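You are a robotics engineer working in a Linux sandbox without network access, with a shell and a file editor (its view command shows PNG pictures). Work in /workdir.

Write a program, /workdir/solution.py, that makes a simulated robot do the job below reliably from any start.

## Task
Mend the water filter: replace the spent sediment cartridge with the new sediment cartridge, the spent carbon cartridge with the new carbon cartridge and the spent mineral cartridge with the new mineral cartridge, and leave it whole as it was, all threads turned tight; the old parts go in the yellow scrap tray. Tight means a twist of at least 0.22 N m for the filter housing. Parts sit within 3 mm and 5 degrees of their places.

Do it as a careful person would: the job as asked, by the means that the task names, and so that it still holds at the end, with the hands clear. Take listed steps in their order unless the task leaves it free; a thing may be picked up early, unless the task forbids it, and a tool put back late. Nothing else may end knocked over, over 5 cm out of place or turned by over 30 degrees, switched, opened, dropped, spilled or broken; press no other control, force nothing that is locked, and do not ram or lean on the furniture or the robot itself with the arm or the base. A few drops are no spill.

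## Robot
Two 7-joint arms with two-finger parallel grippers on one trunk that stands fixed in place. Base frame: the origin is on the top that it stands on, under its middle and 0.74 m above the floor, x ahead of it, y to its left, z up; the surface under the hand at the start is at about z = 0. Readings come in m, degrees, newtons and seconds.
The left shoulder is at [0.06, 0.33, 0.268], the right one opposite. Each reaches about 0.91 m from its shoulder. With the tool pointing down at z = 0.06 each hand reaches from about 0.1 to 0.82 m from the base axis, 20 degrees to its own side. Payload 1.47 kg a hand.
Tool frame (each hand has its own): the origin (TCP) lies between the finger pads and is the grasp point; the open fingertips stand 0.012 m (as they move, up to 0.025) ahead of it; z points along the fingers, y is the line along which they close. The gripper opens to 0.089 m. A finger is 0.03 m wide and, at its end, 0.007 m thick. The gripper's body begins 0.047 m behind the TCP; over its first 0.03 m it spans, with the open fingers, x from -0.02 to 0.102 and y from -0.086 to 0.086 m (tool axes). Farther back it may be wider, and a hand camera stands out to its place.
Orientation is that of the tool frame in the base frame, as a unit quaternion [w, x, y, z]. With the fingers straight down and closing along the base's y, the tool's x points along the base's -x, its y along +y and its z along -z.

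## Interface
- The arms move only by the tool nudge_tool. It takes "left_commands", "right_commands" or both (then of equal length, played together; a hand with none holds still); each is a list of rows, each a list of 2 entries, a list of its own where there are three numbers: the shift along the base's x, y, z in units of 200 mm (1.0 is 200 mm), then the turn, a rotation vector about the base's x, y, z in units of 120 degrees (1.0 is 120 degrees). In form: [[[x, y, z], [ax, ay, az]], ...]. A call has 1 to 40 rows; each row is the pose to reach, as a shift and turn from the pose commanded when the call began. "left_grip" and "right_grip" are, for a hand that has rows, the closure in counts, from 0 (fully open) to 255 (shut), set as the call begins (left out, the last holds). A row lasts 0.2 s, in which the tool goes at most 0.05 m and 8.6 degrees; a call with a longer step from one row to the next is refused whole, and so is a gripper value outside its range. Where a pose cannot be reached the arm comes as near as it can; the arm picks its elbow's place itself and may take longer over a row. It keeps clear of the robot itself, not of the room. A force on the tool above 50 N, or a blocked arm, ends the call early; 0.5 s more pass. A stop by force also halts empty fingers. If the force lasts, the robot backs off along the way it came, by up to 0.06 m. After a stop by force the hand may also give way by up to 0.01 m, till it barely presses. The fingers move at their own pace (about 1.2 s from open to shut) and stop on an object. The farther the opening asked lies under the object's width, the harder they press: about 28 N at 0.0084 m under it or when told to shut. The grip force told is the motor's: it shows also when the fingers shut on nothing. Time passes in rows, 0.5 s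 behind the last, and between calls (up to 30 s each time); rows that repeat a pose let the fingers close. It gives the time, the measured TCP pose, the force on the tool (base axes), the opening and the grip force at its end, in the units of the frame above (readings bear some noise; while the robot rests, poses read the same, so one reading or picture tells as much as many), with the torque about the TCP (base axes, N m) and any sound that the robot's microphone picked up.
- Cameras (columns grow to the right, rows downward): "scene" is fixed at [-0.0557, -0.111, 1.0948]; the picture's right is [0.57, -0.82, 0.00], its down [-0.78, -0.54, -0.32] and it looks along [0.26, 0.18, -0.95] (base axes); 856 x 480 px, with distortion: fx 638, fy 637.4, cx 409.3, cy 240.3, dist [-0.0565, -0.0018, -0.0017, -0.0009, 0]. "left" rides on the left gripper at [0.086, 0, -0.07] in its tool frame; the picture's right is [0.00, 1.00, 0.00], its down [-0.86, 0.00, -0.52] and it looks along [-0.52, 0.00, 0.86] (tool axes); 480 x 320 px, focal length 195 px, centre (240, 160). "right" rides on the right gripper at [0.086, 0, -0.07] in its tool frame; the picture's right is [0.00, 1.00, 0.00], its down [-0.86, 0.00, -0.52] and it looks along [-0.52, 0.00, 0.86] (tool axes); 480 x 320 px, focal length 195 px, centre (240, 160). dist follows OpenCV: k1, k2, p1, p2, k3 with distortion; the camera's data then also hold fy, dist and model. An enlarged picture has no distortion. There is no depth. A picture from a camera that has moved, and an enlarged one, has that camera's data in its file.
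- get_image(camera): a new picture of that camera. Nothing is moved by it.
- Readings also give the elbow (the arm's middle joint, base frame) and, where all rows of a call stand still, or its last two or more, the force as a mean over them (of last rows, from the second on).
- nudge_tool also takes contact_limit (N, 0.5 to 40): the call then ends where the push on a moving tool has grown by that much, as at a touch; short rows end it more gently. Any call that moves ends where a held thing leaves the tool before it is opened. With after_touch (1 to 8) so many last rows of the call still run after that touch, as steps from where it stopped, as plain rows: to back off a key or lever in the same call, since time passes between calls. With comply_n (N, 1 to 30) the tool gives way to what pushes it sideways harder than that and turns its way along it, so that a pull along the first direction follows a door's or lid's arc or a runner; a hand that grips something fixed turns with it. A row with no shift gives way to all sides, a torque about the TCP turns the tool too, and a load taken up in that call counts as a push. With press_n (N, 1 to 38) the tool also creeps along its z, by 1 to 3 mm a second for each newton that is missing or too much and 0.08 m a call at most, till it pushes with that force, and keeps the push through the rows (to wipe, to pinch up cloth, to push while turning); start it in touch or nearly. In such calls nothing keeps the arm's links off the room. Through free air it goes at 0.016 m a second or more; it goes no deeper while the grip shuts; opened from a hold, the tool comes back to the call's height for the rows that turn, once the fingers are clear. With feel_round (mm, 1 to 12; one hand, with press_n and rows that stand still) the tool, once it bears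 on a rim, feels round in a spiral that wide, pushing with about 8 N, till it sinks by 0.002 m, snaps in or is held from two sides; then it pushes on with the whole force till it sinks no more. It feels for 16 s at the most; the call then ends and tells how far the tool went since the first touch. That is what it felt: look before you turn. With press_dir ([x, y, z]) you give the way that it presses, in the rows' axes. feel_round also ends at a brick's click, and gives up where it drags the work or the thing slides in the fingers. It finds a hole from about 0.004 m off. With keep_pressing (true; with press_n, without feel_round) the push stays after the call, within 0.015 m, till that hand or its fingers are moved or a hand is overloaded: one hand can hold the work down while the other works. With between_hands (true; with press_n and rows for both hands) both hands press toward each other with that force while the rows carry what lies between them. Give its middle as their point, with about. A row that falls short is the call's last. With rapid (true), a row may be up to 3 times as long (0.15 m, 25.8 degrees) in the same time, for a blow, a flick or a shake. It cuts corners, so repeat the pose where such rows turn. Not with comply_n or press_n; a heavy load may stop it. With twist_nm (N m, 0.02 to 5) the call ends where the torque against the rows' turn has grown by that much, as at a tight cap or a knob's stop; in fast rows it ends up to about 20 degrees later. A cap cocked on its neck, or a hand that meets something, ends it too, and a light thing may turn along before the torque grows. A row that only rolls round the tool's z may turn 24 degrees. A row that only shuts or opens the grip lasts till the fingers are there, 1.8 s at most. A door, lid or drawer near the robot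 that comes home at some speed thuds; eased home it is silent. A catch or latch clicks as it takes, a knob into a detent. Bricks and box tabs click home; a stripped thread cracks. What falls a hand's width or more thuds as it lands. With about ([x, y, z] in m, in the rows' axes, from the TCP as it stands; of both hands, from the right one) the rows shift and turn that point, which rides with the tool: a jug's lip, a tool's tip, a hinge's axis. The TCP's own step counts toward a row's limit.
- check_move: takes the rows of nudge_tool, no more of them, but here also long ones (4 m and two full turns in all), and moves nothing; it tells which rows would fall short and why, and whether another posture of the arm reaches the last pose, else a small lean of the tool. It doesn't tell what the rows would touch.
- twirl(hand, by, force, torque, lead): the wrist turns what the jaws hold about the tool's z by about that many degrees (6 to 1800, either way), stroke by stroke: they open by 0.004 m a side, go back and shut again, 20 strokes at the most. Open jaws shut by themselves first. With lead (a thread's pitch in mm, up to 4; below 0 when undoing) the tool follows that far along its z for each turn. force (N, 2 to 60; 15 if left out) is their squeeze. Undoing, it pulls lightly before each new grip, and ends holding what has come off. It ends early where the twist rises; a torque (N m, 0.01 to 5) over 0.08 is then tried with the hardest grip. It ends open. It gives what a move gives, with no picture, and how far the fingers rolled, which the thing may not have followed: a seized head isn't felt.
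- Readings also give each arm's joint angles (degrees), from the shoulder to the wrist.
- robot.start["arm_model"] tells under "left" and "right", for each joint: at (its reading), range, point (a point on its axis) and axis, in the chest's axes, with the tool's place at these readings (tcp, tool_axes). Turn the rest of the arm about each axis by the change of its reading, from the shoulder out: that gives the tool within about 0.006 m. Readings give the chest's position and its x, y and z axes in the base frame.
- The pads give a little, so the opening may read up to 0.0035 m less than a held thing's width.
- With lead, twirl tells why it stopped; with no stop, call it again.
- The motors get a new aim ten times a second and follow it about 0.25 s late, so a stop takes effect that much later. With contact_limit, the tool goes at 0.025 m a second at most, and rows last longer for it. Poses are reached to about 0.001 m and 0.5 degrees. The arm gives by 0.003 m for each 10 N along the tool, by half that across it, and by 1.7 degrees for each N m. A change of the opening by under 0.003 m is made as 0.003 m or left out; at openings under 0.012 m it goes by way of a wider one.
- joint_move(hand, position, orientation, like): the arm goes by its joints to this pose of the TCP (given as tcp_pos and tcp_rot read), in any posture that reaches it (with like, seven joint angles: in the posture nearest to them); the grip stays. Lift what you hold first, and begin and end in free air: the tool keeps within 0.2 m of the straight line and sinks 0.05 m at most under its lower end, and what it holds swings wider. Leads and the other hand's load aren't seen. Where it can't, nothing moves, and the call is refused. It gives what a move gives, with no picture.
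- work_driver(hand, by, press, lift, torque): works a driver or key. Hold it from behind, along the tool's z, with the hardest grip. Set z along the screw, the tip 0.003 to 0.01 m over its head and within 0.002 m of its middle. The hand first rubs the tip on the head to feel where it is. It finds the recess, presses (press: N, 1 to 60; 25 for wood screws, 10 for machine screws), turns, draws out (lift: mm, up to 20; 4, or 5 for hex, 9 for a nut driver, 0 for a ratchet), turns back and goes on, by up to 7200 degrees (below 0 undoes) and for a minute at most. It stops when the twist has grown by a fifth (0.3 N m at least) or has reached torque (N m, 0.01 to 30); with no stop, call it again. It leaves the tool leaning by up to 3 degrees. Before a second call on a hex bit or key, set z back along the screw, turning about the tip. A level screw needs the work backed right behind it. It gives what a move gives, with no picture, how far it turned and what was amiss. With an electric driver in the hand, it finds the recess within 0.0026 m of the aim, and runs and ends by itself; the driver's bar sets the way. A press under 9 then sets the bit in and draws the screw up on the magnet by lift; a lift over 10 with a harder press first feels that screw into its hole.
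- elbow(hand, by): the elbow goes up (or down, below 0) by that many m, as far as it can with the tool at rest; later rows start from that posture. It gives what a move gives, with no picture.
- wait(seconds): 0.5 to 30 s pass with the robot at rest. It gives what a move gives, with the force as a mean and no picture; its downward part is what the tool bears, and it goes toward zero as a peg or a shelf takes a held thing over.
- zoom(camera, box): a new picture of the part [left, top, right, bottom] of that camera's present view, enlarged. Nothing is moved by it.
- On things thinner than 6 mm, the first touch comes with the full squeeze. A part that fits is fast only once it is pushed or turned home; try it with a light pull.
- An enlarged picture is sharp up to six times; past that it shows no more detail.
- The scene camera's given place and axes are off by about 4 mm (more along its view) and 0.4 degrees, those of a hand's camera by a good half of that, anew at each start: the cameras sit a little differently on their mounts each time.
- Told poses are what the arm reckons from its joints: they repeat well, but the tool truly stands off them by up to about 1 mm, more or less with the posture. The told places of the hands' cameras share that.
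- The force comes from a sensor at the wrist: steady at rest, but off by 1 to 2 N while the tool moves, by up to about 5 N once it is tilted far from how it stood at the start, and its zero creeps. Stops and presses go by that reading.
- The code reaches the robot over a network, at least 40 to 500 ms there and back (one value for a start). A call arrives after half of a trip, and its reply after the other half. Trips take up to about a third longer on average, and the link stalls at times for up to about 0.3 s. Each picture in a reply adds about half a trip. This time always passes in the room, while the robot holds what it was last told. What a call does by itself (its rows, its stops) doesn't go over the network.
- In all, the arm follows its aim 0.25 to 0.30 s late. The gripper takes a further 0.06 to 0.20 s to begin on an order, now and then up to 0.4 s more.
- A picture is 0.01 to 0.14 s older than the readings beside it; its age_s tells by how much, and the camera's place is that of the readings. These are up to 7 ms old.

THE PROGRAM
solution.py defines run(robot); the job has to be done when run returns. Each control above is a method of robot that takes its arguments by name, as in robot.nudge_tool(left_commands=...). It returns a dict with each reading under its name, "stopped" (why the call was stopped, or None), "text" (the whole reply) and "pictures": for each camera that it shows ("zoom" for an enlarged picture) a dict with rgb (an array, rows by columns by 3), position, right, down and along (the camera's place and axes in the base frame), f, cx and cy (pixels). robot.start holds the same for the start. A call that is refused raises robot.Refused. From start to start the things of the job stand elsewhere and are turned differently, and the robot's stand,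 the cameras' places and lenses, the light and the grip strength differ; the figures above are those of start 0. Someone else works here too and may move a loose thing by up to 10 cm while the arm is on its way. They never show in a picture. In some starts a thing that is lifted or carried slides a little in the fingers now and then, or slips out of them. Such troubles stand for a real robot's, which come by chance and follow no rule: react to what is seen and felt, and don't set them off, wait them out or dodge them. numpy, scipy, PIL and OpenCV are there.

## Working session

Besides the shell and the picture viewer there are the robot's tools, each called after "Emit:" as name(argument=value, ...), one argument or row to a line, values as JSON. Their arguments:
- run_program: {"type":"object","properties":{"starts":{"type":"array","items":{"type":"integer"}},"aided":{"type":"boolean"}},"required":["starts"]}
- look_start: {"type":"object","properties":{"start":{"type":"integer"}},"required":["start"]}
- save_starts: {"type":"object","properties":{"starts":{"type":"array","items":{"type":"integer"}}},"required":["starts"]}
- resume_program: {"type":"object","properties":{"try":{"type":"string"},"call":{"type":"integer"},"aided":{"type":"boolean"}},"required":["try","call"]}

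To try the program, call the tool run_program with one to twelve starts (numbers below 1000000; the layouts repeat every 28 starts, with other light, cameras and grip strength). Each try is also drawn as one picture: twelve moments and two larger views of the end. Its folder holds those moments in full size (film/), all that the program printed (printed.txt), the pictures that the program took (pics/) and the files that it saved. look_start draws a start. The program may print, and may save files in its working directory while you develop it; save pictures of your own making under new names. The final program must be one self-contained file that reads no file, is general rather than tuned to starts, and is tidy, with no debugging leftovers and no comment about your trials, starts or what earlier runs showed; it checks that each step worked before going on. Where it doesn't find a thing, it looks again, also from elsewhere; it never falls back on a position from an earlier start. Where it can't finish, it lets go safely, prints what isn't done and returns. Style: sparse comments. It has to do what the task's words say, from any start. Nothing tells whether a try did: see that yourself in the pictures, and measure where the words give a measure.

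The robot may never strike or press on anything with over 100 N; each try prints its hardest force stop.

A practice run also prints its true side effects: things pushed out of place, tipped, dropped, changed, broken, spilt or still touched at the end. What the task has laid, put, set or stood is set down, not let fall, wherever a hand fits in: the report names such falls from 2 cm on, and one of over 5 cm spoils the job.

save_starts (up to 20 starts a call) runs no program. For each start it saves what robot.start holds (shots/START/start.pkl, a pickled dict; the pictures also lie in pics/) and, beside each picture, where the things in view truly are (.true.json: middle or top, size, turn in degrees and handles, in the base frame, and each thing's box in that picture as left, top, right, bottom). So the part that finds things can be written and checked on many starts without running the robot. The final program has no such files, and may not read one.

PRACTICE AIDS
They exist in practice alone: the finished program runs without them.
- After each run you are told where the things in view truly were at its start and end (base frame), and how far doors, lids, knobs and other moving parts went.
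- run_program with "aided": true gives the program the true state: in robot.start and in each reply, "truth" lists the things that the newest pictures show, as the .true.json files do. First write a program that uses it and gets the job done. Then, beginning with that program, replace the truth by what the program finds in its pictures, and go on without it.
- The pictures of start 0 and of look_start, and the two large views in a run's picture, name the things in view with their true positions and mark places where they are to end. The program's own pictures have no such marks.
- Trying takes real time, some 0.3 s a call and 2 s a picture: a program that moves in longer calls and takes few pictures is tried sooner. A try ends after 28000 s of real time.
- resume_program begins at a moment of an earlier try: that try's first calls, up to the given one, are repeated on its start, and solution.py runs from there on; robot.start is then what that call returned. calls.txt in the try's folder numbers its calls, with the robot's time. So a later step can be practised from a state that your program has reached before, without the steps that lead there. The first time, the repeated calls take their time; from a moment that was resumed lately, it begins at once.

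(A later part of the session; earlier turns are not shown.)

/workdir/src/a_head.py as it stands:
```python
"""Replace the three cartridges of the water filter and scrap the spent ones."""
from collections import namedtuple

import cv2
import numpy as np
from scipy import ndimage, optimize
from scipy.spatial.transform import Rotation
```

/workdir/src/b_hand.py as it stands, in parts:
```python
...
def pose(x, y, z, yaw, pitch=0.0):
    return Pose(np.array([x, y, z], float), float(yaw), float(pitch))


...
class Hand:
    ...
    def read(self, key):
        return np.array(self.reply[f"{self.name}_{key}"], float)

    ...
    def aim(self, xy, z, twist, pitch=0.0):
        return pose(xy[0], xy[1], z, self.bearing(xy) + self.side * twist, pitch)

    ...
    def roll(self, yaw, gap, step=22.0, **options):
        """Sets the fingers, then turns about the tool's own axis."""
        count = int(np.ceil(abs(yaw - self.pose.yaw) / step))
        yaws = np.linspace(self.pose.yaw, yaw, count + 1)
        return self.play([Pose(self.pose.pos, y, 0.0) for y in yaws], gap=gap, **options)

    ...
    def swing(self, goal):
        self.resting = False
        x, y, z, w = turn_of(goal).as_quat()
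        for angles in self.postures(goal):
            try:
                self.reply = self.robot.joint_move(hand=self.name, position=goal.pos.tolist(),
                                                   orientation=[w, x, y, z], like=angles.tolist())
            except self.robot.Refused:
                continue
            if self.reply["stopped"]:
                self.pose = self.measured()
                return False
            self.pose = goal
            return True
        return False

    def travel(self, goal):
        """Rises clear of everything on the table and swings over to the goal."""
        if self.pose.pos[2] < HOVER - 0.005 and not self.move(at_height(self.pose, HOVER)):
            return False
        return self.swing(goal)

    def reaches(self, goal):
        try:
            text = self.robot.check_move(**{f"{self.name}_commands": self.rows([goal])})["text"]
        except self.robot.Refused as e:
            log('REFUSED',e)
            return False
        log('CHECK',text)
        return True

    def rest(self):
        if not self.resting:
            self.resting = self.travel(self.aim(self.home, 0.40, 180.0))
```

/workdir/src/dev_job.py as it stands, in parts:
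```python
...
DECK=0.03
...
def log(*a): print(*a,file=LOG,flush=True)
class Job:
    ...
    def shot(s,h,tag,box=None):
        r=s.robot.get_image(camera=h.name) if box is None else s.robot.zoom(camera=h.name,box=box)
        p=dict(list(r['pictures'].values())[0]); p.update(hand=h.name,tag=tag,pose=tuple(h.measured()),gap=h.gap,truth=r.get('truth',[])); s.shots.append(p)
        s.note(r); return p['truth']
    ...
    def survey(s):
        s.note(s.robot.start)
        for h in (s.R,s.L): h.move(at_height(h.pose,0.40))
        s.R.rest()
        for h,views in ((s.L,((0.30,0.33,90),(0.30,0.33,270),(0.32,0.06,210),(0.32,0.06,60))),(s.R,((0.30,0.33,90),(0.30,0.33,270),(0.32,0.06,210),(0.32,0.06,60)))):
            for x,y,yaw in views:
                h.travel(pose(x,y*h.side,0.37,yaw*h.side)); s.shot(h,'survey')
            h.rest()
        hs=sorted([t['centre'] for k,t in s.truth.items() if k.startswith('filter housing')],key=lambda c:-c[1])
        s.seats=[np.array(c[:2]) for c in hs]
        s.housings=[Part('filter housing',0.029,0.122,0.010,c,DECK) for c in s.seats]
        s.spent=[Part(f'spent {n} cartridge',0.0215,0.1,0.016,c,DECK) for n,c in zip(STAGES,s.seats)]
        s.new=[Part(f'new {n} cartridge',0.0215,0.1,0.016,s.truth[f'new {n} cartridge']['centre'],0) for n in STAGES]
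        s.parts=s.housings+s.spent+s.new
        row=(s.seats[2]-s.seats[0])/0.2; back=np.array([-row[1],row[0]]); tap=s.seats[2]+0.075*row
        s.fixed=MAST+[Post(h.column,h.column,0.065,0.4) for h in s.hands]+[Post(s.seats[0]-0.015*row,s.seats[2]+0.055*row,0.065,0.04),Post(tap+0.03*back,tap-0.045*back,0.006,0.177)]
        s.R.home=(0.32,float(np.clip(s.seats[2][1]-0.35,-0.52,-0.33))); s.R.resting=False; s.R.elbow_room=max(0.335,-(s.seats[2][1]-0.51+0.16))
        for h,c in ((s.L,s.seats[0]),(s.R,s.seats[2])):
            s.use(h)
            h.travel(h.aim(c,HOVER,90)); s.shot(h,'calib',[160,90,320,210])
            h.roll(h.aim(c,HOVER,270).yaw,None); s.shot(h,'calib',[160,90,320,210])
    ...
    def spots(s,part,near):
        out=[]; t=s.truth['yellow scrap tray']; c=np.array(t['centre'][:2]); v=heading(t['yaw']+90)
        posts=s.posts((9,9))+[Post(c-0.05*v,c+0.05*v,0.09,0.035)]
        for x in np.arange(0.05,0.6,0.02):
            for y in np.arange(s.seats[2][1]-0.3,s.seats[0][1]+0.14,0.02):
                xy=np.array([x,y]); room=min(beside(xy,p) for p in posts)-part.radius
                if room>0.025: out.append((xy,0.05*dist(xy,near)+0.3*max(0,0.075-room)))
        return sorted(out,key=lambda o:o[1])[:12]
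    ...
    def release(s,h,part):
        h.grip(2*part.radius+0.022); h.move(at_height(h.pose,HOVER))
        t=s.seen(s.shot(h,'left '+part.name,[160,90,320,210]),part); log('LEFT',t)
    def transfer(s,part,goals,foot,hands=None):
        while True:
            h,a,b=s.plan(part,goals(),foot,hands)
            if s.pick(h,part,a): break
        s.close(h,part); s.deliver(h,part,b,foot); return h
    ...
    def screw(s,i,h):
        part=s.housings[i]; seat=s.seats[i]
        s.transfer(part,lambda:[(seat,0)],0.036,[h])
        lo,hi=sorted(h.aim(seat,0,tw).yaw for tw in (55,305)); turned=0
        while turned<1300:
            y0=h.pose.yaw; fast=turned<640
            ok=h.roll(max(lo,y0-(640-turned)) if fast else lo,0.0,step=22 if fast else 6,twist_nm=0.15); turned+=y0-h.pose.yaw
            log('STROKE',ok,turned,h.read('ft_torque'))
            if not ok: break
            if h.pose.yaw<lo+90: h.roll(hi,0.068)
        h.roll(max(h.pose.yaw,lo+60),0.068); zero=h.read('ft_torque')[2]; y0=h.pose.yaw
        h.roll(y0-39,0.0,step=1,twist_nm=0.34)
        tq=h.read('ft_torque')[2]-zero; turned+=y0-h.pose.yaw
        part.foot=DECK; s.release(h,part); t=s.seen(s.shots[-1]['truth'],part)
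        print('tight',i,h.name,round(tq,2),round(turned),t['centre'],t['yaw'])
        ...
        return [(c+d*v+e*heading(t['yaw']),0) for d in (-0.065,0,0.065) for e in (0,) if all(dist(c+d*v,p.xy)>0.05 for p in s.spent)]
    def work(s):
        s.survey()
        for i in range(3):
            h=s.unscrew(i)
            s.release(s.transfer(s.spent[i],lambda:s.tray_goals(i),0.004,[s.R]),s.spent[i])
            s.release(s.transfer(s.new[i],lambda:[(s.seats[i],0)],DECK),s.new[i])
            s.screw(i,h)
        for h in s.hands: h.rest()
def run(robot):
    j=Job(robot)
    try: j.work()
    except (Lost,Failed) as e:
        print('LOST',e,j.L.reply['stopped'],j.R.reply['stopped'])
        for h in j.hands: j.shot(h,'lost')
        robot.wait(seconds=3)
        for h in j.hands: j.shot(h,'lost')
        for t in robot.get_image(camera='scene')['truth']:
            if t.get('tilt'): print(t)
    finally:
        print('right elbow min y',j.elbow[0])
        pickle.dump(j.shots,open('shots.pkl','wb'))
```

```bash
cd /workdir; grep -n "CHECK" runs/014_start4/log.txt runs/014_start2/log.txt | cut -d: -f3- | sort | uniq -c | sort -rn | cut -c1-330 | head -20; grep -n "REFUSED" runs/014_*/log.txt | cut -c1-250; grep -B7 -A8 "^STROKE" runs/014_start4/log.txt | grep -v "^CHECK" | sed 's/el=.*q=/q=/' | cut -c1-330 | tail -75
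```

```text
     35 CHECK every row is in reach
      1 CHECK right hand would fall short: row 1 (row 1: the arm would meet the robot's body; short by 0.289 m and 85.0 degrees; another posture of the arm reaches the last pose)
  159.7 l n=0 p=[0.3192, 0.1801, 0.3062] F=[0.4, 0.0, -1.1] T=[0.0, 0.09, 0.01] g=0.0576 q=[ 29 -35   1 136   0  80 -15] {}  
INHAND carried filter housing (array([-0.    ,  0.0002,  0.0502]), 0, 160.0) 0.0576
  161.2 l n=4 p=[0.3205, 0.181, 0.2569] F=[0.2, -0.1, -0.7] T=[0.02, 0.03, 0.01] g=0.0576 q=[ 29 -35   1 144   0  72 -16] {}  
INHAND low filter housing (array([-0.0004,  0.0004,  0.0509]), 0, 160.0) 0.0576
  166.7 l n=6 p=[0.32, 0.18, 0.1481] F=[0.0, -0.8, -2.3] T=[0.06, 0.0, 0.0] g=0.0576 q=[ 29 -28   1 157   1  51 -16] {'contact_limit': 4} stopped in row 6 (left hand): the force on the tool changed by as much as was asked; the commanded pose now lies on the row's line, as far along as the tool got stopped in row 6 (left hand): t
SET filter housing 0.0001
  168.6 l n=6 p=[0.318, 0.1804, 0.1475] F=[-7.3, -3.0, 0.2] T=[0.18, 0.14, 0.01] g=0.0576 q=[  49  -29  -19  157  -12   52 -116] {'twist_nm': 0.15, 'left_grip': 255}  
STROKE True 109.95349502222865 [0.18 0.14 0.01]
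  172.6 l n=13 p=[0.3207, 0.1805, 0.1484] F=[0.2, -0.4, 0.3] T=[0.05, 0.04, -0.01] g=0.0684 q=[  1 -32  29 156  19  53 110] {'left_grip': 60}  
  176.3 l n=13 p=[0.3195, 0.1812, 0.1466] F=[-2.5, 1.1, 0.1] T=[0.37, 0.01, 0.06] g=0.0576 q=[  48  -29  -18  157  -12   52 -116] {'twist_nm': 0.15, 'left_grip': 255}  
STROKE True 359.9534950222286 [0.37 0.01 0.06]
  179.9 l n=13 p=[0.3205, 0.181, 0.1482] F=[0.3, -0.2, 0.2] T=[0.04, 0.05, 0.0] g=0.0684 q=[  2 -31  28 156  18  53 111] {'left_grip': 60}  
  183.7 l n=13 p=[0.3196, 0.1812, 0.1464] F=[-2.6, 1.4, 0.0] T=[0.39, 0.01, 0.05] g=0.0576 q=[  48  -29  -18  157  -11   52 -116] {'twist_nm': 0.15, 'left_grip': 255}  
STROKE True 609.9534950222286 [0.39 0.01 0.05]
  187.4 l n=13 p=[0.3204, 0.1808, 0.1483] F=[0.2, 0.0, 0.1] T=[0.0, 0.04, 0.0] g=0.0676 q=[  1 -31  29 156  18  53 111] {'left_grip': 60}  
  189.1 l n=3 p=[0.3191, 0.1807, 0.1481] F=[-6.3, -0.1, 3.2] T=[0.15, 0.22, 0.05] g=0.0576 q=[  7 -30  23 156  14  53  84] {'twist_nm': 0.15, 'left_grip': 255}  
STROKE True 640.0 [0.15 0.22 0.05]
  192.4 l n=38 p=[0.3189, 0.1808, 0.1476] F=[0.1, 0.2, 0.0] T=[0.04, 0.06, -0.23] g=0.0576 q=[ 19 -28  11 157   6  51  24] {'twist_nm': 0.15, 'left_grip': 255} stopped in row 14 (left hand): the torque grew by the amount asked; the commanded pose is now the measured one stopped in row 14 (left hand): the torque grew by the amoun
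STROKE False 706.0041829133384 [ 0.04  0.06 -0.23]
  193.8 l n=1 p=[0.3189, 0.1808, 0.1476] F=[0.4, -0.1, 0.2] T=[0.02, 0.05, 0.01] g=0.0684 q=[ 19 -28  11 157   6  51  24] {'left_grip': 60}  
  198.7 l n=40 p=[0.319, 0.1808, 0.1477] F=[0.3, -0.1, 0.5] T=[0.04, 0.07, -0.08] g=0.0576 q=[ 20 -28  10 157   6  51  19] {'twist_nm': 0.34, 'left_grip': 255} stopped in row 9 (left hand): the torque grew by the amount asked; the commanded pose is now the measured one stopped in row 9 (left hand): the torque grew by the amount 
  200.1 l n=1 p=[0.319, 0.1808, 0.1477] F=[0.4, -0.2, 0.2] T=[0.03, 0.07, 0.01] g=0.0792 q=[ 20 -28  10 157   6  51  19] {'left_grip': 26}  
  201.9 l n=5 p=[0.3183, 0.181, 0.2299] F=[0.3, -0.2, -0.1] T=[0.03, 0.05, 0.01] g=0.0792 q=[ 20 -35   9 147   5  68  19] {}  
LEFT {'name': 'filter housing', 'centre': [0.32, 0.18, 0.091], 'size': [0.058, 0.058, 0.122], 'yaw': 168.0, 'tilt': 0, 'foot_top_z': [0.03, 0.152]}
  205.7 l n=0 p=[0.3198, 0.0799, 0.2298] F=[0.4, -0.2, 0.0] T=[0.03, 0.08, 0.01] g=0.0792 q=[  45  -21   -1  138    0   63 -125] {}  
  207.4 l n=4 p=[0.3195, 0.0804, 0.1873] F=[0.2, -0.2, 0.3] T=[0.04, 0.04, 0.0] g=0.0792 q=[  45  -18   -1  143    0   56 -125] {'left_grip': 26}  
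  209.7 l n=4 p=[0.3193, 0.0805, 0.1447] F=[0.5, -0.2, 0.3] T=[0.03, 0.08, 0.0] g=0.0792 q=[  45  -14   -1  147    0   48 -125] {'contact_limit': 5}  
--
  306.9 l n=0 p=[0.3199, 0.0798, 0.307] F=[0.0, 0.4, -1.1] T=[-0.06, 0.0, 0.0] g=0.0572 q=[ 44 -23   0 127   0  76   0] {}  
INHAND carried filter housing (array([-0.0011,  0.0005,  0.051 ]), 0, 175.0) 0.0572
  309.2 l n=4 p=[0.3216, 0.0794, 0.2568] F=[0.0, 0.0, -0.9] T=[0.0, 0.0, 0.01] g=0.0572 q=[ 44 -22   0 134   0  68   0] {}  
INHAND low filter housing (array([-0.0012, -0.    ,  0.0508]), 0, 175.0) 0.0572
  314.7 l n=6 p=[0.3207, 0.0798, 0.1482] F=[-0.3, 0.1, 0.5] T=[0.02, 0.04, -0.01] g=0.0572 q=[ 43 -15   0 146   0  48  -1] {'contact_limit': 4} stopped in row 6 (left hand): the force on the tool changed by as much as was asked; the commanded pose now lies on the row's line, as far along as the tool got stopped in row 6 (left ha
SET filter housing 0.0002
  317.2 l n=7 p=[0.3175, 0.0807, 0.1472] F=[-7.8, -0.1, 1.2] T=[0.23, 0.3, 0.05] g=0.0572 q=[  57  -15  -12  146   -4   49 -121] {'twist_nm': 0.15, 'left_grip': 255}  
STROKE True 124.72053004480374 [0.23 0.3  0.05]
  321.0 l n=13 p=[0.3212, 0.08, 0.1482] F=[0.0, 0.2, 0.0] T=[-0.01, 0.0, 0.0] g=0.068 q=[ 26 -15  18 146   6  48 121] {'left_grip': 60}  
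  324.9 l n=13 p=[0.3203, 0.0813, 0.1464] F=[-0.9, 3.1, 0.1] T=[0.08, 0.16, 0.02] g=0.0568 q=[  56  -15  -12  146   -5   48 -121] {'twist_nm': 0.15, 'left_grip': 255}  
STROKE True 374.72053004480375 [0.08 0.16 0.02]
  328.5 l n=13 p=[0.3211, 0.0794, 0.1481] F=[0.1, -0.1, -0.2] T=[0.02, 0.02, 0.0] g=0.0684 q=[ 26 -15  18 146   6  48 120] {'left_grip': 60}  
  332.8 l n=13 p=[0.3207, 0.0813, 0.1467] F=[-1.9, 2.5, 0.1] T=[0.08, -0.24, 0.06] g=0.0568 q=[  56  -15  -12  146   -5   48 -121] {'twist_nm': 0.15, 'left_grip': 255}  
STROKE True 624.7205300448038 [ 0.08 -0.24  0.06]
  336.4 l n=13 p=[0.3212, 0.0797, 0.1484] F=[0.0, 0.1, 0.2] T=[-0.01, 0.01, 0.0] g=0.0676 q=[ 25 -15  19 146   6  48 120] {'left_grip': 60}  
  338.4 l n=2 p=[0.3189, 0.0799, 0.1483] F=[-6.5, 1.3, 2.7] T=[-0.05, -0.07, 0.06] g=0.0572 q=[ 27 -15  17 146   6  49 105] {'twist_nm': 0.15, 'left_grip': 255}  
STROKE True 640.0 [-0.05 -0.07  0.06]
  341.7 l n=40 p=[0.3181, 0.081, 0.1476] F=[-0.5, 0.1, 0.1] T=[0.0, 0.0, -0.23] g=0.0572 q=[ 34 -15  10 146   4  49  42] {'twist_nm': 0.15, 'left_grip': 255} stopped in row 14 (left hand): the torque grew by the amount asked; the commanded pose is now the measured one stopped in row 14 (left hand): the torque grew by the amount 
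STROKE False 704.9280473878473 [ 0.    0.   -0.23]
  343.1 l n=1 p=[0.3181, 0.0812, 0.1476] F=[0.4, 0.1, 0.0] T=[-0.01, 0.06, 0.01] g=0.068 q=[ 34 -15  10 147   4  48  42] {'left_grip': 60}  
  347.9 l n=40 p=[0.3181, 0.0812, 0.1477] F=[1.0, 0.8, 0.2] T=[-0.01, 0.02, -0.33] g=0.0572 q=[ 35 -15   9 147   3  48  35] {'twist_nm': 0.34, 'left_grip': 255} stopped in row 10 (left hand): the torque grew by the amount asked; the commanded pose is now the measured one stopped in row 10 (left hand): the torque grew by the amou
  349.1 l n=1 p=[0.3182, 0.0812, 0.1477] F=[0.3, 0.2, 0.2] T=[-0.02, 0.05, 0.01] g=0.08 q=[ 35 -15   9 147   3  48  36] {'left_grip': 26}  
  350.8 l n=5 p=[0.3179, 0.0815, 0.2304] F=[0.1, 0.2, 0.0] T=[-0.01, 0.02, 0.01] g=0.08 q=[ 34 -22   9 138   4  64  35] {}  
LEFT {'name': 'filter housing', 'centre': [0.32, 0.08, 0.091], 'size': [0.058, 0.058, 0.122], 'yaw': -178.0, 'tilt': 0, 'foot_top_z': [0.03, 0.152]}
  354.9 l n=0 p=[0.3205, -0.0203, 0.2305] F=[0.4, 0.0, 0.0] T=[0.01, 0.07, 0.01] g=0.08 q=[  54   -6   -1  123    0   63 -125] {}  
  356.6 l n=4 p=[0.3202, -0.0203, 0.1868] F=[0.1, 0.1, 0.1] T=[0.0, 0.02, 0.01] g=0.08 q=[  54   -4    0  128    0   56 -125] {'left_grip': 26}  
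  358.9 l n=4 p=[0.3199, -0.0201, 0.1453] F=[0.2, 0.1, 0.4] T=[-0.01, 0.04, 0.01] g=0.08 q=[  54    0    0  132    0   49 -125] {'contact_limit': 5}  
--
  456.1 l n=0 p=[0.3187, -0.0204, 0.3075] F=[0.4, -0.1, -0.6] T=[0.04, 0.07, 0.01] g=0.0576 q=[ 54  -8   0 113   0  75 -15] {}  
INHAND carried filter housing (array([-0.0016,  0.0001,  0.0515]), 0, 159.0) 0.0576
  458.5 l n=4 p=[0.3225, -0.0212, 0.2567] F=[0.3, -0.3, -0.5] T=[0.06, 0.04, 0.01] g=0.0576 q=[ 53  -7   0 120   0  67 -15] {}  
INHAND low filter housing (array([-0.0013,  0.    ,  0.0507]), 0, 159.0) 0.0576
  463.9 l n=6 p=[0.3202, -0.021, 0.1484] F=[-2.0, 1.9, 2.2] T=[0.03, 0.11, -0.01] g=0.0576 q=[ 52   0   1 131   0  49 -15] {'contact_limit': 4} stopped in row 6 (left hand): the force on the tool changed by as much as was asked; the commanded pose now lies on the row's line, as far along as the tool got stopped in row 6 (left ha
SET filter housing 0.0004
  465.2 l n=6 p=[0.3194, -0.0212, 0.148] F=[-0.3, 0.0, 0.8] T=[0.05, 0.05, 0.03] g=0.0576 q=[ 51   0   2 131   0  49 -37] {'twist_nm': 0.15, 'left_grip': 255} stopped in row 4 (left hand): the torque grew by the amount asked; the commanded pose is now the measured one stopped in row 4 (left hand): the torque grew by the amount a
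STROKE False 21.753659018995577 [0.05 0.05 0.03]
  466.3 l n=1 p=[0.3194, -0.0212, 0.1479] F=[0.4, -0.2, 0.1] T=[0.06, 0.07, 0.01] g=0.0684 q=[ 51   0   2 131   0  49 -37] {'left_grip': 60}  
  475.5 l n=40 p=[0.318, -0.0205, 0.1479] F=[-1.9, 1.9, 1.0] T=[0.0, 0.06, 0.06] g=0.0576 q=[ 50   0   3 131   0  49 -76] {'twist_nm': 0.34, 'left_grip': 255}  
  476.8 l n=1 p=[0.3191, -0.0212, 0.1478] F=[0.4, -0.4, 0.1] T=[0.08, 0.06, 0.01] g=0.0792 q=[ 50   0   3 131   0  49 -76] {'left_grip': 26}  
  478.4 l n=5 p=[0.3194, -0.0211, 0.2306] F=[0.5, -0.2, 0.1] T=[0.06, 0.08, 0.01] g=0.0792 q=[ 50  -6   3 123   1  63 -76] {}  
LEFT {'name': 'filter housing', 'centre': [0.32, -0.02, 0.097], 'size': [0.058, 0.058, 0.122], 'yaw': 99.0, 'tilt': 0, 'foot_top_z': [0.036, 0.158]}
  481.4 l n=0 p=[0.2596, 0.52, 0.4001] F=[0.3, -0.2, 0.2] T=[0.06, 0.05, 0.02] g=0.0792 q=[-45 -37   0 121   0  96   0] {}  
```

```bash
cd /workdir && python3 - <<'E'
s=open('src/b_hand.py').read()
s=s.replace('''        except self.robot.Refused as e:
            log('REFUSED',e)
            return False
        log('CHECK',text)
        return True
''','''        except self.robot.Refused:
            return False
        log('CHECK',text)
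        return "short" not in text or "another posture of the arm reaches" in text
''')
open('src/b_hand.py','w').write(s)
s=open('src/dev_job.py').read()
i=s.index("        for h,views in");j=s.index("        hs=sorted(")
s=s[:i]+'''        for h in s.hands:
            for x,y,yaws in ((0.30,0.33,(90,270)),(0.32,0.06,(60,210))):
                h.travel(pose(x,y*h.side,0.37,yaws[0]*h.side)); s.shot(h,'survey')
                h.roll(yaws[1]*h.side,None); s.shot(h,'survey')
            if h is s.L: h.rest()
'''+s[j:]
s=s.replace("for h,c in ((s.L,s.seats[0]),(s.R,s.seats[2])):","for h,c in ((s.R,s.seats[2]),(s.L,s.seats[0])):")
i=s.index("        lo,hi=sorted(h.aim(seat,0,tw).yaw for tw in (55,305)); turned");j=s.index("        part.foot=DECK")
s=s[:i]+'''        lo,hi=sorted(h.aim(seat,0,tw).yaw for tw in (55,305)); turned=0; tq=0
        while turned<1300:
            if h.pose.yaw<lo+25: h.roll(hi,0.068)
            y0=h.pose.yaw
            if turned<30: ok=h.roll(max(lo,y0-45),0.0,step=8,twist_nm=0.3)
            elif turned<660: ok=h.roll(max(lo,y0-(670-turned)),0.0,twist_nm=0.3)
            else: ok=h.roll(y0-np.clip((0.42-tq)/0.025,1.5,15),0.0,step=4)
            turned+=y0-h.pose.yaw; tq=h.read('ft_torque')[2]
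            log('STROKE',ok,turned,h.read('ft_torque'))
            if tq>0.35: break
'''+s[j:]
s=s.replace("    def work(s):\n",'''    def probe(s):
        s.survey()
        for p in s.new:
            s.release(s.transfer(p,lambda:s.spots(p,p.xy+[0.1,-0.1]),0.0),p)
    def work(s):
''')
open('src/dev_job.py','w').write(s)
E
cat src/a_head.py src/b_hand.py src/c_room.py src/dev_job.py | sed 's/try: j.work()/try: j.probe()/' > solution.py; python3 -m py_compile solution.py
```

```text
(no output)
```

Emit:
run_program(
  starts=[0,5,6,7,15,16,20,21,22,23,24,27],
  aided=true,
)

```text
start 0: the program ran to its end; ended at 156 s after 83 calls; force stops 0; side effects: none; picture: runs/015_start0/film.png
truly, at the start (base frame, m): new sediment cartridge middle [0.275, 0.272, 0.05], turned 168.0 degrees; new carbon cartridge middle [0.204, 0.124, 0.05], turned 22.0 degrees; new mineral cartridge middle [0.156, 0.258, 0.05], turned -35.0 degrees; filter housing middle [0.32, 0.08, 0.091], turned -90.0 degrees; filter housing middle [0.32, -0.02, 0.091], turned -90.0 degrees; filter housing middle [0.32, -0.12, 0.091], turned -90.0 degrees; spent sediment cartridge middle [0.32, 0.08, 0.08], turned -90.0 degrees; spent carbon cartridge middle [0.32, -0.02, 0.08], turned -90.0 degrees; spent mineral cartridge middle [0.32, -0.12, 0.08], turned -90.0 degrees; yellow scrap tray top [0.344, -0.37, 0.004], turned -100.0 degrees; water filter leaflet middle [0.575, 0.017, 0.133], turned -104.0 degrees; water filter base middle [0.32, -0.04, 0.088], turned -90.0 degrees; yellow scrap tray middle [0.344, -0.37, 0.018], turned -100.0 degrees; mill top board middle [0.31, 0.39, 0.017], turned -90.0 degrees
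truly, at the end (base frame, m): new sediment cartridge middle [0.432, 0.2, 0.05], turned 161.0 degrees; new carbon cartridge middle [0.15, -0.001, 0.05], turned 18.0 degrees; new mineral cartridge middle [0.15, 0.139, 0.05], turned -64.0 degrees; filter housing middle [0.32, 0.08, 0.091], turned -90.0 degrees; filter housing middle [0.32, -0.02, 0.091], turned -90.0 degrees; filter housing middle [0.32, -0.12, 0.091], turned -90.0 degrees; spent sediment cartridge middle [0.32, 0.08, 0.08], turned -90.0 degrees; spent carbon cartridge middle [0.32, -0.02, 0.08], turned -90.0 degrees; spent mineral cartridge middle [0.32, -0.12, 0.08], turned -90.0 degrees; yellow scrap tray top [0.344, -0.37, 0.004], turned -100.0 degrees; water filter base middle [0.32, -0.04, 0.088], turned -90.0 degrees; mill top board middle [0.31, 0.39, 0.017], turned -90.0 degrees; yellow scrap tray middle [0.344, -0.37, 0.018], turned -100.0 degrees; mill back wall middle [0.29, 0.495, 0.031], turned 0.0 degrees
right elbow min y -0.3821

start 5: the program ran to its end; ended at 68 s after 64 calls; force stops 0; side effects: filter sediment is still touched; picture: runs/015_start5/film.png
truly, at the start (base frame, m): new sediment cartridge middle [0.195, -0.093, 0.05], turned -136.0 degrees; new carbon cartridge middle [0.419, 0.112, 0.05], turned -177.0 degrees; new mineral cartridge middle [0.025, 0.115, 0.05], turned -10.0 degrees; filter housing middle [0.32, 0.08, 0.091], turned -90.0 degrees; filter housing middle [0.32, -0.02, 0.091], turned -90.0 degrees; filter housing middle [0.32, -0.12, 0.091], turned -90.0 degrees; spent sediment cartridge middle [0.32, 0.08, 0.08], turned -90.0 degrees; spent carbon cartridge middle [0.32, -0.02, 0.08], turned -90.0 degrees; spent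 mineral cartridge middle [0.32, -0.12, 0.08], turned -90.0 degrees; yellow scrap tray top [0.343, -0.353, 0.004], turned -112.0 degrees; yellow scrap tray middle [0.343, -0.353, 0.018], turned -112.0 degrees; water filter base middle [0.32, -0.04, 0.088], turned -90.0 degrees; water filter leaflet middle [0.62, -0.062, 0.133], turned -81.0 degrees
truly, at the end (base frame, m): new sediment cartridge middle [0.195, -0.093, 0.245], turned -136.0 degrees; new carbon cartridge middle [0.419, 0.112, 0.05], turned -177.0 degrees; new mineral cartridge middle [0.025, 0.115, 0.05], turned -10.0 degrees; filter housing middle [0.32, 0.08, 0.091], turned -90.0 degrees; filter housing middle [0.32, -0.02, 0.091], turned -90.0 degrees; filter housing middle [0.32, -0.12, 0.091], turned -90.0 degrees; spent sediment cartridge middle [0.32, 0.08, 0.08], turned -90.0 degrees; spent carbon cartridge middle [0.32, -0.02, 0.08], turned -90.0 degrees; spent mineral cartridge middle [0.32, -0.12, 0.08], turned -90.0 degrees; yellow scrap tray top [0.343, -0.353, 0.004], turned -112.0 degrees; water filter base middle [0.32, -0.04, 0.088], turned -90.0 degrees; yellow scrap tray middle [0.343, -0.353, 0.018], turned -112.0 degrees
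LOST carry new sediment cartridge None None
right elbow min y -0.4999

start 6: the program ran to its end; ended at 123 s after 83 calls; force stops 0; side effects: none; picture: runs/015_start6/film.png
truly, at the start (base frame, m): new sediment cartridge middle [0.155, 0.241, 0.05], turned 95.0 degrees; new carbon cartridge middle [0.44, 0.023, 0.05], turned 89.0 degrees; new mineral cartridge middle [0.381, 0.191, 0.05], turned 27.0 degrees; filter housing middle [0.32, 0.08, 0.091], turned -90.0 degrees; filter housing middle [0.32, -0.02, 0.091], turned -90.0 degrees; filter housing middle [0.32, -0.12, 0.091], turned -90.0 degrees; spent sediment cartridge middle [0.32, 0.08, 0.08], turned -90.0 degrees; spent carbon cartridge middle [0.32, -0.02, 0.08], turned -90.0 degrees; spent mineral cartridge middle [0.32, -0.12, 0.08], turned -90.0 degrees; yellow scrap tray top [0.28, -0.351, 0.004], turned -80.0 degrees; water filter base middle [0.32, -0.04, 0.088], turned -90.0 degrees; yellow scrap tray middle [0.28, -0.351, 0.018], turned -80.0 degrees; mill top board middle [0.31, 0.39, 0.017], turned -90.0 degrees; water filter leaflet middle [0.639, -0.092, 0.133], turned -87.0 degrees; spindle bridge middle [0.425, 0.42, 0.01], turned -90.0 degrees
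truly, at the end (base frame, m): new sediment cartridge middle [0.15, 0.121, 0.05], turned 72.0 degrees; new carbon cartridge middle [0.471, -0.081, 0.05], turned 83.0 degrees; new mineral cartridge middle [0.49, 0.199, 0.05], turned -12.0 degrees; filter housing middle [0.32, 0.08, 0.091], turned -90.0 degrees; filter housing middle [0.32, -0.02, 0.091], turned -90.0 degrees; filter housing middle [0.32, -0.12, 0.091], turned -90.0 degrees; spent sediment cartridge middle [0.32, 0.08, 0.08], turned -90.0 degrees; spent carbon cartridge middle [0.32, -0.02, 0.08], turned -90.0 degrees; spent mineral cartridge middle [0.32, -0.12, 0.08], turned -90.0 degrees; yellow scrap tray top [0.28, -0.351, 0.004], turned -80.0 degrees; spindle bridge middle [0.425, 0.42, 0.01], turned -90.0 degrees; mill top board middle [0.31, 0.39, 0.017], turned -90.0 degrees; water filter leaflet middle [0.639, -0.092, 0.133], turned -87.0 degrees; water filter base middle [0.32, -0.04, 0.088], turned -90.0 degrees; mill back wall middle [0.29, 0.495, 0.031], turned 0.0 degrees; yellow scrap tray middle [0.28, -0.351, 0.018], turned -80.0 degrees
right elbow min y -0.439

start 7: the program ran to its end; ended at 51 s after 39 calls; force stops 0; side effects: none; picture: runs/015_start7/film.png
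truly, at the start (base frame, m): new sediment cartridge middle [0.213, -0.186, 0.05], turned -153.0 degrees; new carbon cartridge middle [0.423, -0.292, 0.05], turned -104.0 degrees; new mineral cartridge middle [0.417, -0.151, 0.05], turned 70.0 degrees; filter housing middle [0.32, -0.12, 0.091], turned -90.0 degrees; filter housing middle [0.32, -0.22, 0.091], turned -90.0 degrees; filter housing middle [0.32, -0.32, 0.091], turned -90.0 degrees; spent sediment cartridge middle [0.32, -0.12, 0.08], turned -90.0 degrees; spent carbon cartridge middle [0.32, -0.22, 0.08], turned -90.0 degrees; spent mineral cartridge middle [0.32, -0.32, 0.08], turned -90.0 degrees; water filter leaflet middle [0.58, -0.303, 0.133], turned -84.0 degrees; yellow scrap tray middle [0.195, -0.541, 0.018], turned -72.0 degrees; water filter base middle [0.32, -0.24, 0.088], turned -90.0 degrees; mill top board middle [0.31, 0.19, 0.017], turned -90.0 degrees
truly, at the end (base frame, m): new sediment cartridge middle [0.213, -0.186, 0.05], turned -153.0 degrees; new carbon cartridge middle [0.423, -0.292, 0.05], turned -104.0 degrees; new mineral cartridge middle [0.417, -0.151, 0.05], turned 70.0 degrees; filter housing middle [0.32, -0.12, 0.091], turned -90.0 degrees; filter housing middle [0.32, -0.22, 0.091], turned -90.0 degrees; filter housing middle [0.32, -0.32, 0.091], turned -90.0 degrees; spent sediment cartridge middle [0.32, -0.12, 0.08], turned -90.0 degrees; spent carbon cartridge middle [0.32, -0.22, 0.08], turned -90.0 degrees; spent mineral cartridge middle [0.32, -0.32, 0.08], turned -90.0 degrees; yellow scrap tray top [0.195, -0.541, 0.004], turned -72.0 degrees; water filter base middle [0.32, -0.24, 0.088], turned -90.0 degrees; water filter leaflet middle [0.58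, -0.303, 0.133], turned -84.0 degrees; mill top board middle [0.31, 0.19, 0.017], turned -90.0 degrees; yellow scrap tray middle [0.195, -0.541, 0.018], turned -72.0 degrees; spindle bridge middle [0.425, 0.22, 0.01], turned -90.0 degrees
LOST travel None None
right elbow min y -0.3428

start 15: the program ran to its end; ended at 71 s after 45 calls; force stops 0; side effects: none; picture: runs/015_start15/film.png
truly, at the start (base frame, m): new sediment cartridge middle [0.414, 0.092, 0.05], turned -165.0 degrees; new carbon cartridge middle [0.203, 0.3, 0.05], turned -86.0 degrees; new mineral cartridge middle [0.201, 0.138, 0.05], turned -150.0 degrees; filter housing middle [0.32, 0.18, 0.091], turned -90.0 degrees; filter housing middle [0.32, 0.08, 0.091], turned -90.0 degrees; filter housing middle [0.32, -0.02, 0.091], turned -90.0 degrees; spent sediment cartridge middle [0.32, 0.18, 0.08], turned -90.0 degrees; spent carbon cartridge middle [0.32, 0.08, 0.08], turned -90.0 degrees; spent mineral cartridge middle [0.32, -0.02, 0.08], turned -90.0 degrees; yellow scrap tray top [0.299, -0.241, 0.004], turned -106.0 degrees; water filter base middle [0.32, 0.06, 0.088], turned -90.0 degrees; water filter leaflet middle [0.591, 0.113, 0.133], turned -80.0 degrees; yellow scrap tray middle [0.299, -0.241, 0.018], turned -106.0 degrees
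truly, at the end (base frame, m): new sediment cartridge middle [0.414, 0.087, 0.05], turned -176.0 degrees; new carbon cartridge middle [0.203, 0.3, 0.05], turned -86.0 degrees; new mineral cartridge middle [0.201, 0.138, 0.05], turned -150.0 degrees; filter housing middle [0.32, 0.18, 0.091], turned -90.0 degrees; filter housing middle [0.32, 0.08, 0.091], turned -90.0 degrees; filter housing middle [0.32, -0.02, 0.091], turned -90.0 degrees; spent sediment cartridge middle [0.32, 0.18, 0.08], turned -90.0 degrees; spent carbon cartridge middle [0.32, 0.08, 0.08], turned -90.0 degrees; spent mineral cartridge middle [0.32, -0.02, 0.08], turned -90.0 degrees; yellow scrap tray top [0.299, -0.241, 0.004], turned -106.0 degrees; water filter base middle [0.32, 0.06, 0.088], turned -90.0 degrees; water filter leaflet middle [0.591, 0.113, 0.133], turned -80.0 degrees; yellow scrap tray middle [0.299, -0.241, 0.018], turned -106.0 degrees; mill top board middle [0.31, 0.49, 0.017], turned -90.0 degrees
LOST lift new sediment cartridge stopped in row 5 (left hand): the held thing left the tool; the commanded pose is now the measured one None
right elbow min y -0.3368

start 16: the program ran to its end; ended at 111 s after 66 calls; force stops 0; side effects: filter carbon is still touched; picture: runs/015_start16/film.png
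truly, at the start (base frame, m): new sediment cartridge middle [0.317, 0.167, 0.05], turned 20.0 degrees; new carbon cartridge middle [0.115, -0.012, 0.05], turned -93.0 degrees; new mineral cartridge middle [0.549, 0.09, 0.05], turned -178.0 degrees; filter housing middle [0.32, -0.02, 0.091], turned -90.0 degrees; filter housing middle [0.32, -0.12, 0.091], turned -90.0 degrees; filter housing middle [0.32, -0.22, 0.091], turned -90.0 degrees; spent sediment cartridge middle [0.32, -0.02, 0.08], turned -90.0 degrees; spent carbon cartridge middle [0.32, -0.12, 0.08], turned -90.0 degrees; spent mineral cartridge middle [0.32, -0.22, 0.08], turned -90.0 degrees; yellow scrap tray top [0.25, -0.443, 0.004], turned -104.0 degrees; water filter base middle [0.32, -0.14, 0.088], turned -90.0 degrees; yellow scrap tray middle [0.25, -0.443, 0.018], turned -104.0 degrees; mill top board middle [0.31, 0.29, 0.017], turned -90.0 degrees; spindle bridge middle [0.425, 0.32, 0.01], turned -90.0 degrees; water filter leaflet middle [0.613, -0.198, 0.133], turned -87.0 degrees; mill back wall middle [0.29, 0.395, 0.031], turned 0.0 degrees
truly, at the end (base frame, m): new sediment cartridge middle [0.43, 0.1, 0.05], turned 20.0 degrees; new carbon cartridge middle [0.15, -0.14, 0.178], turned -136.0 degrees; new mineral cartridge middle [0.549, 0.09, 0.05], turned -178.0 degrees; filter housing middle [0.32, -0.02, 0.091], turned -90.0 degrees; filter housing middle [0.32, -0.12, 0.091], turned -90.0 degrees; filter housing middle [0.32, -0.22, 0.091], turned -90.0 degrees; spent sediment cartridge middle [0.32, -0.02, 0.08], turned -90.0 degrees; spent carbon cartridge middle [0.32, -0.12, 0.08], turned -90.0 degrees; spent mineral cartridge middle [0.32, -0.22, 0.08], turned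 -90.0 degrees; yellow scrap tray top [0.25, -0.443, 0.004], turned -104.0 degrees; water filter base middle [0.32, -0.14, 0.088], turned -90.0 degrees; yellow scrap tray middle [0.25, -0.443, 0.018], turned -104.0 degrees
LOST lower new carbon cartridge None None
right elbow min y -0.5519

start 20: the program ran to its end; ended at 113 s after 83 calls; force stops 0; side effects: none; picture: runs/015_start20/film.png
truly, at the start (base frame, m): new sediment cartridge middle [0.274, 0.34, 0.05], turned 111.0 degrees; new carbon cartridge middle [0.176, 0.115, 0.05], turned 19.0 degrees; new mineral cartridge middle [0.399, 0.362, 0.05], turned 29.0 degrees; filter housing middle [0.32, 0.18, 0.091], turned -90.0 degrees; filter housing middle [0.32, 0.08, 0.091], turned -90.0 degrees; filter housing middle [0.32, -0.02, 0.091], turned -90.0 degrees; spent sediment cartridge middle [0.32, 0.18, 0.08], turned -90.0 degrees; spent carbon cartridge middle [0.32, 0.08, 0.08], turned -90.0 degrees; spent mineral cartridge middle [0.32, -0.02, 0.08], turned -90.0 degrees; yellow scrap tray top [0.281, -0.272, 0.004], turned -69.0 degrees; water filter base middle [0.32, 0.06, 0.088], turned -90.0 degrees; spindle bridge middle [0.425, 0.52, 0.01], turned -90.0 degrees; mill top board middle [0.31, 0.49, 0.017], turned -90.0 degrees; water filter leaflet middle [0.648, 0.105, 0.133], turned -86.0 degrees; mill back wall middle [0.29, 0.595, 0.031], turned 0.0 degrees; yellow scrap tray middle [0.281, -0.272, 0.018], turned -69.0 degrees
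truly, at the end (base frame, m): new sediment cartridge middle [0.451, 0.259, 0.05], turned 98.0 degrees; new carbon cartridge middle [0.15, 0.0, 0.05], turned 6.0 degrees; new mineral cartridge middle [0.471, 0.161, 0.05], turned 2.0 degrees; filter housing middle [0.32, 0.18, 0.091], turned -90.0 degrees; filter housing middle [0.32, 0.08, 0.091], turned -90.0 degrees; filter housing middle [0.32, -0.02, 0.091], turned -90.0 degrees; spent sediment cartridge middle [0.32, 0.18, 0.08], turned -90.0 degrees; spent carbon cartridge middle [0.32, 0.08, 0.08], turned -90.0 degrees; spent mineral cartridge middle [0.32, -0.02, 0.08], turned -90.0 degrees; yellow scrap tray top [0.281, -0.272, 0.004], turned -69.0 degrees; water filter leaflet middle [0.648, 0.105, 0.133], turned -86.0 degrees; water filter base middle [0.32, 0.06, 0.088], turned -90.0 degrees; yellow scrap tray middle [0.281, -0.272, 0.018], turned -69.0 degrees; spindle bridge middle [0.425, 0.52, 0.01], turned -90.0 degrees; mill top board middle [0.31, 0.49, 0.017], turned -90.0 degrees
right elbow min y -0.337

start 21: the program ran to its end; ended at 135 s after 83 calls; force stops 0; side effects: none; picture: runs/015_start21/film.png
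truly, at the start (base frame, m): new sediment cartridge middle [0.154, 0.115, 0.05], turned -74.0 degrees; new carbon cartridge middle [0.36, 0.366, 0.05], turned 59.0 degrees; new mineral cartridge middle [0.168, 0.258, 0.05], turned 7.0 degrees; filter housing middle [0.32, 0.18, 0.091], turned -90.0 degrees; filter housing middle [0.32, 0.08, 0.091], turned -90.0 degrees; filter housing middle [0.32, -0.02, 0.091], turned -90.0 degrees; spent sediment cartridge middle [0.32, 0.18, 0.08], turned -90.0 degrees; spent carbon cartridge middle [0.32, 0.08, 0.08], turned -90.0 degrees; spent mineral cartridge middle [0.32, -0.02, 0.08], turned -90.0 degrees; yellow scrap tray top [0.325, -0.228, 0.004], turned -89.0 degrees; water filter leaflet middle [0.63, 0.008, 0.133], turned -89.0 degrees; yellow scrap tray middle [0.325, -0.228, 0.018], turned -89.0 degrees; water filter base middle [0.32, 0.06, 0.088], turned -90.0 degrees; mill top board middle [0.31, 0.49, 0.017], turned -90.0 degrees; spindle bridge middle [0.425, 0.52, 0.01], turned -90.0 degrees; mill back wall middle [0.29, 0.595, 0.031], turned 0.0 degrees
truly, at the end (base frame, m): new sediment cartridge middle [0.15, -0.02, 0.05], turned -83.0 degrees; new carbon cartridge middle [0.451, 0.279, 0.05], turned 45.0 degrees; new mineral cartridge middle [0.15, 0.14, 0.05], turned -8.0 degrees; filter housing middle [0.32, 0.18, 0.091], turned -90.0 degrees; filter housing middle [0.32, 0.08, 0.091], turned -90.0 degrees; filter housing middle [0.32, -0.02, 0.091], turned -90.0 degrees; spent sediment cartridge middle [0.32, 0.18, 0.08], turned -90.0 degrees; spent carbon cartridge middle [0.32, 0.08, 0.08], turned -90.0 degrees; spent mineral cartridge middle [0.32, -0.02, 0.08], turned -90.0 degrees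; yellow scrap tray top [0.325, -0.228, 0.004], turned -89.0 degrees; water filter base middle [0.32, 0.06, 0.088], turned -90.0 degrees; yellow scrap tray middle [0.325, -0.228, 0.018], turned -89.0 degrees; mill top board middle [0.31, 0.49, 0.017], turned -90.0 degrees
right elbow min y -0.338

start 22: the program ran to its end; ended at 136 s after 83 calls; force stops 0; side effects: none; picture: runs/015_start22/film.png
truly, at the start (base frame, m): new sediment cartridge middle [0.076, 0.197, 0.05], turned 158.0 degrees; new carbon cartridge middle [0.38, 0.155, 0.05], turned 14.0 degrees; new mineral cartridge middle [0.22, 0.408, 0.05], turned 159.0 degrees; filter housing middle [0.27, 0.23, 0.091], turned -90.0 degrees; filter housing middle [0.27, 0.13, 0.091], turned -90.0 degrees; filter housing middle [0.27, 0.03, 0.091], turned -90.0 degrees; spent sediment cartridge middle [0.27, 0.23, 0.08], turned -90.0 degrees; spent carbon cartridge middle [0.27, 0.13, 0.08], turned -90.0 degrees; spent mineral cartridge middle [0.27, 0.03, 0.08], turned -90.0 degrees; yellow scrap tray top [0.251, -0.207, 0.004], turned -108.0 degrees; water filter base middle [0.27, 0.11, 0.088], turned -90.0 degrees; water filter leaflet middle [0.56, 0.25, 0.133], turned -81.0 degrees; mill top board middle [0.26, 0.54, 0.017], turned -90.0 degrees; spindle bridge middle [0.375, 0.57, 0.01], turned -90.0 degrees; yellow scrap tray middle [0.251, -0.207, 0.018], turned -108.0 degrees; mill back wall middle [0.24, 0.645, 0.031], turned 0.0 degrees
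truly, at the end (base frame, m): new sediment cartridge middle [0.11, 0.09, 0.05], turned 148.0 degrees; new carbon cartridge middle [0.43, -0.05, 0.05], turned -3.0 degrees; new mineral cartridge middle [0.371, 0.349, 0.05], turned 137.0 degrees; filter housing middle [0.27, 0.23, 0.091], turned -90.0 degrees; filter housing middle [0.27, 0.13, 0.091], turned -90.0 degrees; filter housing middle [0.27, 0.03, 0.091], turned -90.0 degrees; spent sediment cartridge middle [0.27, 0.23, 0.08], turned -90.0 degrees; spent carbon cartridge middle [0.27, 0.13, 0.08], turned -90.0 degrees; spent mineral cartridge middle [0.27, 0.03, 0.08], turned -90.0 degrees; yellow scrap tray top [0.251, -0.207, 0.004], turned -108.0 degrees; water filter leaflet middle [0.56, 0.25, 0.133], turned -81.0 degrees; spindle bridge middle [0.375, 0.57, 0.01], turned -90.0 degrees; mill top board middle [0.26, 0.54, 0.017], turned -90.0 degrees; water filter base middle [0.27, 0.11, 0.088], turned -90.0 degrees; mill back wall middle [0.24, 0.645, 0.031], turned 0.0 degrees; yellow scrap tray middle [0.251, -0.207, 0.018], turned -108.0 degrees
right elbow min y -0.335

start 23: the program ran to its end; ended at 94 s after 68 calls; force stops 0; side effects: none; picture: runs/015_start23/film.png
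truly, at the start (base frame, m): new sediment cartridge middle [0.143, 0.129, 0.05], turned 130.0 degrees; new carbon cartridge middle [0.068, 0.174, 0.05], turned -68.0 degrees; new mineral cartridge middle [0.389, 0.216, 0.05], turned 154.0 degrees; filter housing middle [0.32, 0.08, 0.091], turned -90.0 degrees; filter housing middle [0.32, -0.02, 0.091], turned -90.0 degrees; filter housing middle [0.32, -0.12, 0.091], turned -90.0 degrees; spent sediment cartridge middle [0.32, 0.08, 0.08], turned -90.0 degrees; spent carbon cartridge middle [0.32, -0.02, 0.08], turned -90.0 degrees; spent mineral cartridge middle [0.32, -0.12, 0.08], turned -90.0 degrees; yellow scrap tray top [0.282, -0.333, 0.004], turned -93.0 degrees; water filter base middle [0.32, -0.04, 0.088], turned -90.0 degrees; water filter leaflet middle [0.631, 0.001, 0.133], turned -85.0 degrees; yellow scrap tray middle [0.282, -0.333, 0.018], turned -93.0 degrees; mill top board middle [0.31, 0.39, 0.017], turned -90.0 degrees; spindle bridge middle [0.425, 0.42, 0.01], turned -90.0 degrees
truly, at the end (base frame, m): new sediment cartridge middle [0.151, 0.0, 0.05], turned 122.0 degrees; new carbon cartridge middle [0.068, 0.174, 0.05], turned -68.0 degrees; new mineral cartridge middle [0.389, 0.216, 0.05], turned 154.0 degrees; filter housing middle [0.32, 0.08, 0.091], turned -90.0 degrees; filter housing middle [0.32, -0.02, 0.091], turned -90.0 degrees; filter housing middle [0.32, -0.12, 0.091], turned -90.0 degrees; spent sediment cartridge middle [0.32, 0.08, 0.08], turned -90.0 degrees; spent carbon cartridge middle [0.32, -0.02, 0.08], turned -90.0 degrees; spent mineral cartridge middle [0.32, -0.12, 0.08], turned -90.0 degrees; yellow scrap tray top [0.282, -0.333, 0.004], turned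 -93.0 degrees; mill back wall middle [0.29, 0.495, 0.031], turned 0.0 degrees; mill side wall middle [0.29, 0.545, 0.031], turned -90.0 degrees; mill side wall middle [0.29, 0.595, 0.031], turned -90.0 degrees; yellow scrap tray middle [0.282, -0.333, 0.018], turned -93.0 degrees; mill top board middle [0.31, 0.39, 0.017], turned -90.0 degrees; grounds drawer middle [0.433, 0.56, 0.028], turned -90.0 degrees
LOST no way for new carbon cartridge None None
right elbow min y -0.409

start 24: the program ran to its end; ended at 136 s after 85 calls; force stops 0; side effects: none; picture: runs/015_start24/film.png
truly, at the start (base frame, m): new sediment cartridge middle [0.481, 0.04, 0.05], turned -98.0 degrees; new carbon cartridge middle [0.446, -0.173, 0.05], turned -24.0 degrees; new mineral cartridge middle [0.191, 0.034, 0.05], turned -95.0 degrees; filter housing middle [0.32, -0.02, 0.091], turned -90.0 degrees; filter housing middle [0.32, -0.12, 0.091], turned -90.0 degrees; filter housing middle [0.32, -0.22, 0.091], turned -90.0 degrees; spent sediment cartridge middle [0.32, -0.02, 0.08], turned -90.0 degrees; spent carbon cartridge middle [0.32, -0.12, 0.08], turned -90.0 degrees; spent mineral cartridge middle [0.32, -0.22, 0.08], turned -90.0 degrees; yellow scrap tray top [0.257, -0.442, 0.004], turned -83.0 degrees; water filter leaflet middle [0.639, -0.034, 0.133], turned -93.0 degrees; yellow scrap tray middle [0.257, -0.442, 0.018], turned -83.0 degrees; water filter base middle [0.32, -0.14, 0.088], turned -90.0 degrees
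truly, at the end (base frame, m): new sediment cartridge middle [0.47, -0.06, 0.05], turned -107.0 degrees; new carbon cartridge middle [0.491, -0.339, 0.05], turned -47.0 degrees; new mineral cartridge middle [0.15, -0.08, 0.05], turned -106.0 degrees; filter housing middle [0.32, -0.02, 0.091], turned -90.0 degrees; filter housing middle [0.32, -0.12, 0.091], turned -90.0 degrees; filter housing middle [0.32, -0.22, 0.091], turned -90.0 degrees; spent sediment cartridge middle [0.32, -0.02, 0.08], turned -90.0 degrees; spent carbon cartridge middle [0.32, -0.12, 0.08], turned -90.0 degrees; spent mineral cartridge middle [0.32, -0.22, 0.08], turned -90.0 degrees; yellow scrap tray top [0.257, -0.442, 0.004], turned -83.0 degrees; water filter base middle [0.32, -0.14, 0.088], turned -90.0 degrees; yellow scrap tray middle [0.257, -0.442, 0.018], turned -83.0 degrees
right elbow min y -0.3831

start 27: the program ran to its end; ended at 60 s after 59 calls; force stops 0; side effects: none; picture: runs/015_start27/film.png
truly, at the start (base frame, m): new sediment cartridge middle [0.12, -0.095, 0.05], turned -64.0 degrees; new carbon cartridge middle [0.286, -0.017, 0.05], turned -98.0 degrees; new mineral cartridge middle [0.295, 0.073, 0.05], turned 3.0 degrees; filter housing middle [0.32, -0.12, 0.091], turned -90.0 degrees; filter housing middle [0.32, -0.22, 0.091], turned -90.0 degrees; filter housing middle [0.32, -0.32, 0.091], turned -90.0 degrees; spent sediment cartridge middle [0.32, -0.12, 0.08], turned -90.0 degrees; spent carbon cartridge middle [0.32, -0.22, 0.08], turned -90.0 degrees; spent mineral cartridge middle [0.32, -0.32, 0.08], turned -90.0 degrees; water filter leaflet middle [0.601, -0.236, 0.133], turned -74.0 degrees; water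 filter base middle [0.32, -0.24, 0.088], turned -90.0 degrees; yellow scrap tray middle [0.216, -0.545, 0.018], turned -97.0 degrees; spindle bridge middle [0.425, 0.22, 0.01], turned -90.0 degrees; mill top board middle [0.31, 0.19, 0.017], turned -90.0 degrees
truly, at the end (base frame, m): new sediment cartridge middle [0.12, -0.095, 0.05], turned -64.0 degrees; new carbon cartridge middle [0.286, -0.017, 0.05], turned -98.0 degrees; new mineral cartridge middle [0.295, 0.073, 0.05], turned 3.0 degrees; filter housing middle [0.32, -0.12, 0.091], turned -90.0 degrees; filter housing middle [0.32, -0.22, 0.091], turned -90.0 degrees; filter housing middle [0.32, -0.32, 0.091], turned -90.0 degrees; spent sediment cartridge middle [0.32, -0.12, 0.08], turned -90.0 degrees; spent carbon cartridge middle [0.32, -0.22, 0.08], turned -90.0 degrees; spent mineral cartridge middle [0.32, -0.32, 0.08], turned -90.0 degrees; yellow scrap tray top [0.216, -0.545, 0.004], turned -97.0 degrees; water filter base middle [0.32, -0.24, 0.088], turned -90.0 degrees; water filter leaflet middle [0.601, -0.236, 0.133], turned -74.0 degrees; mill top board middle [0.31, 0.19, 0.017], turned -90.0 degrees; yellow scrap tray middle [0.216, -0.545, 0.018], turned -97.0 degrees; spindle bridge middle [0.425, 0.22, 0.01], turned -90.0 degrees
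LOST travel None None
right elbow min y -0.3431
```

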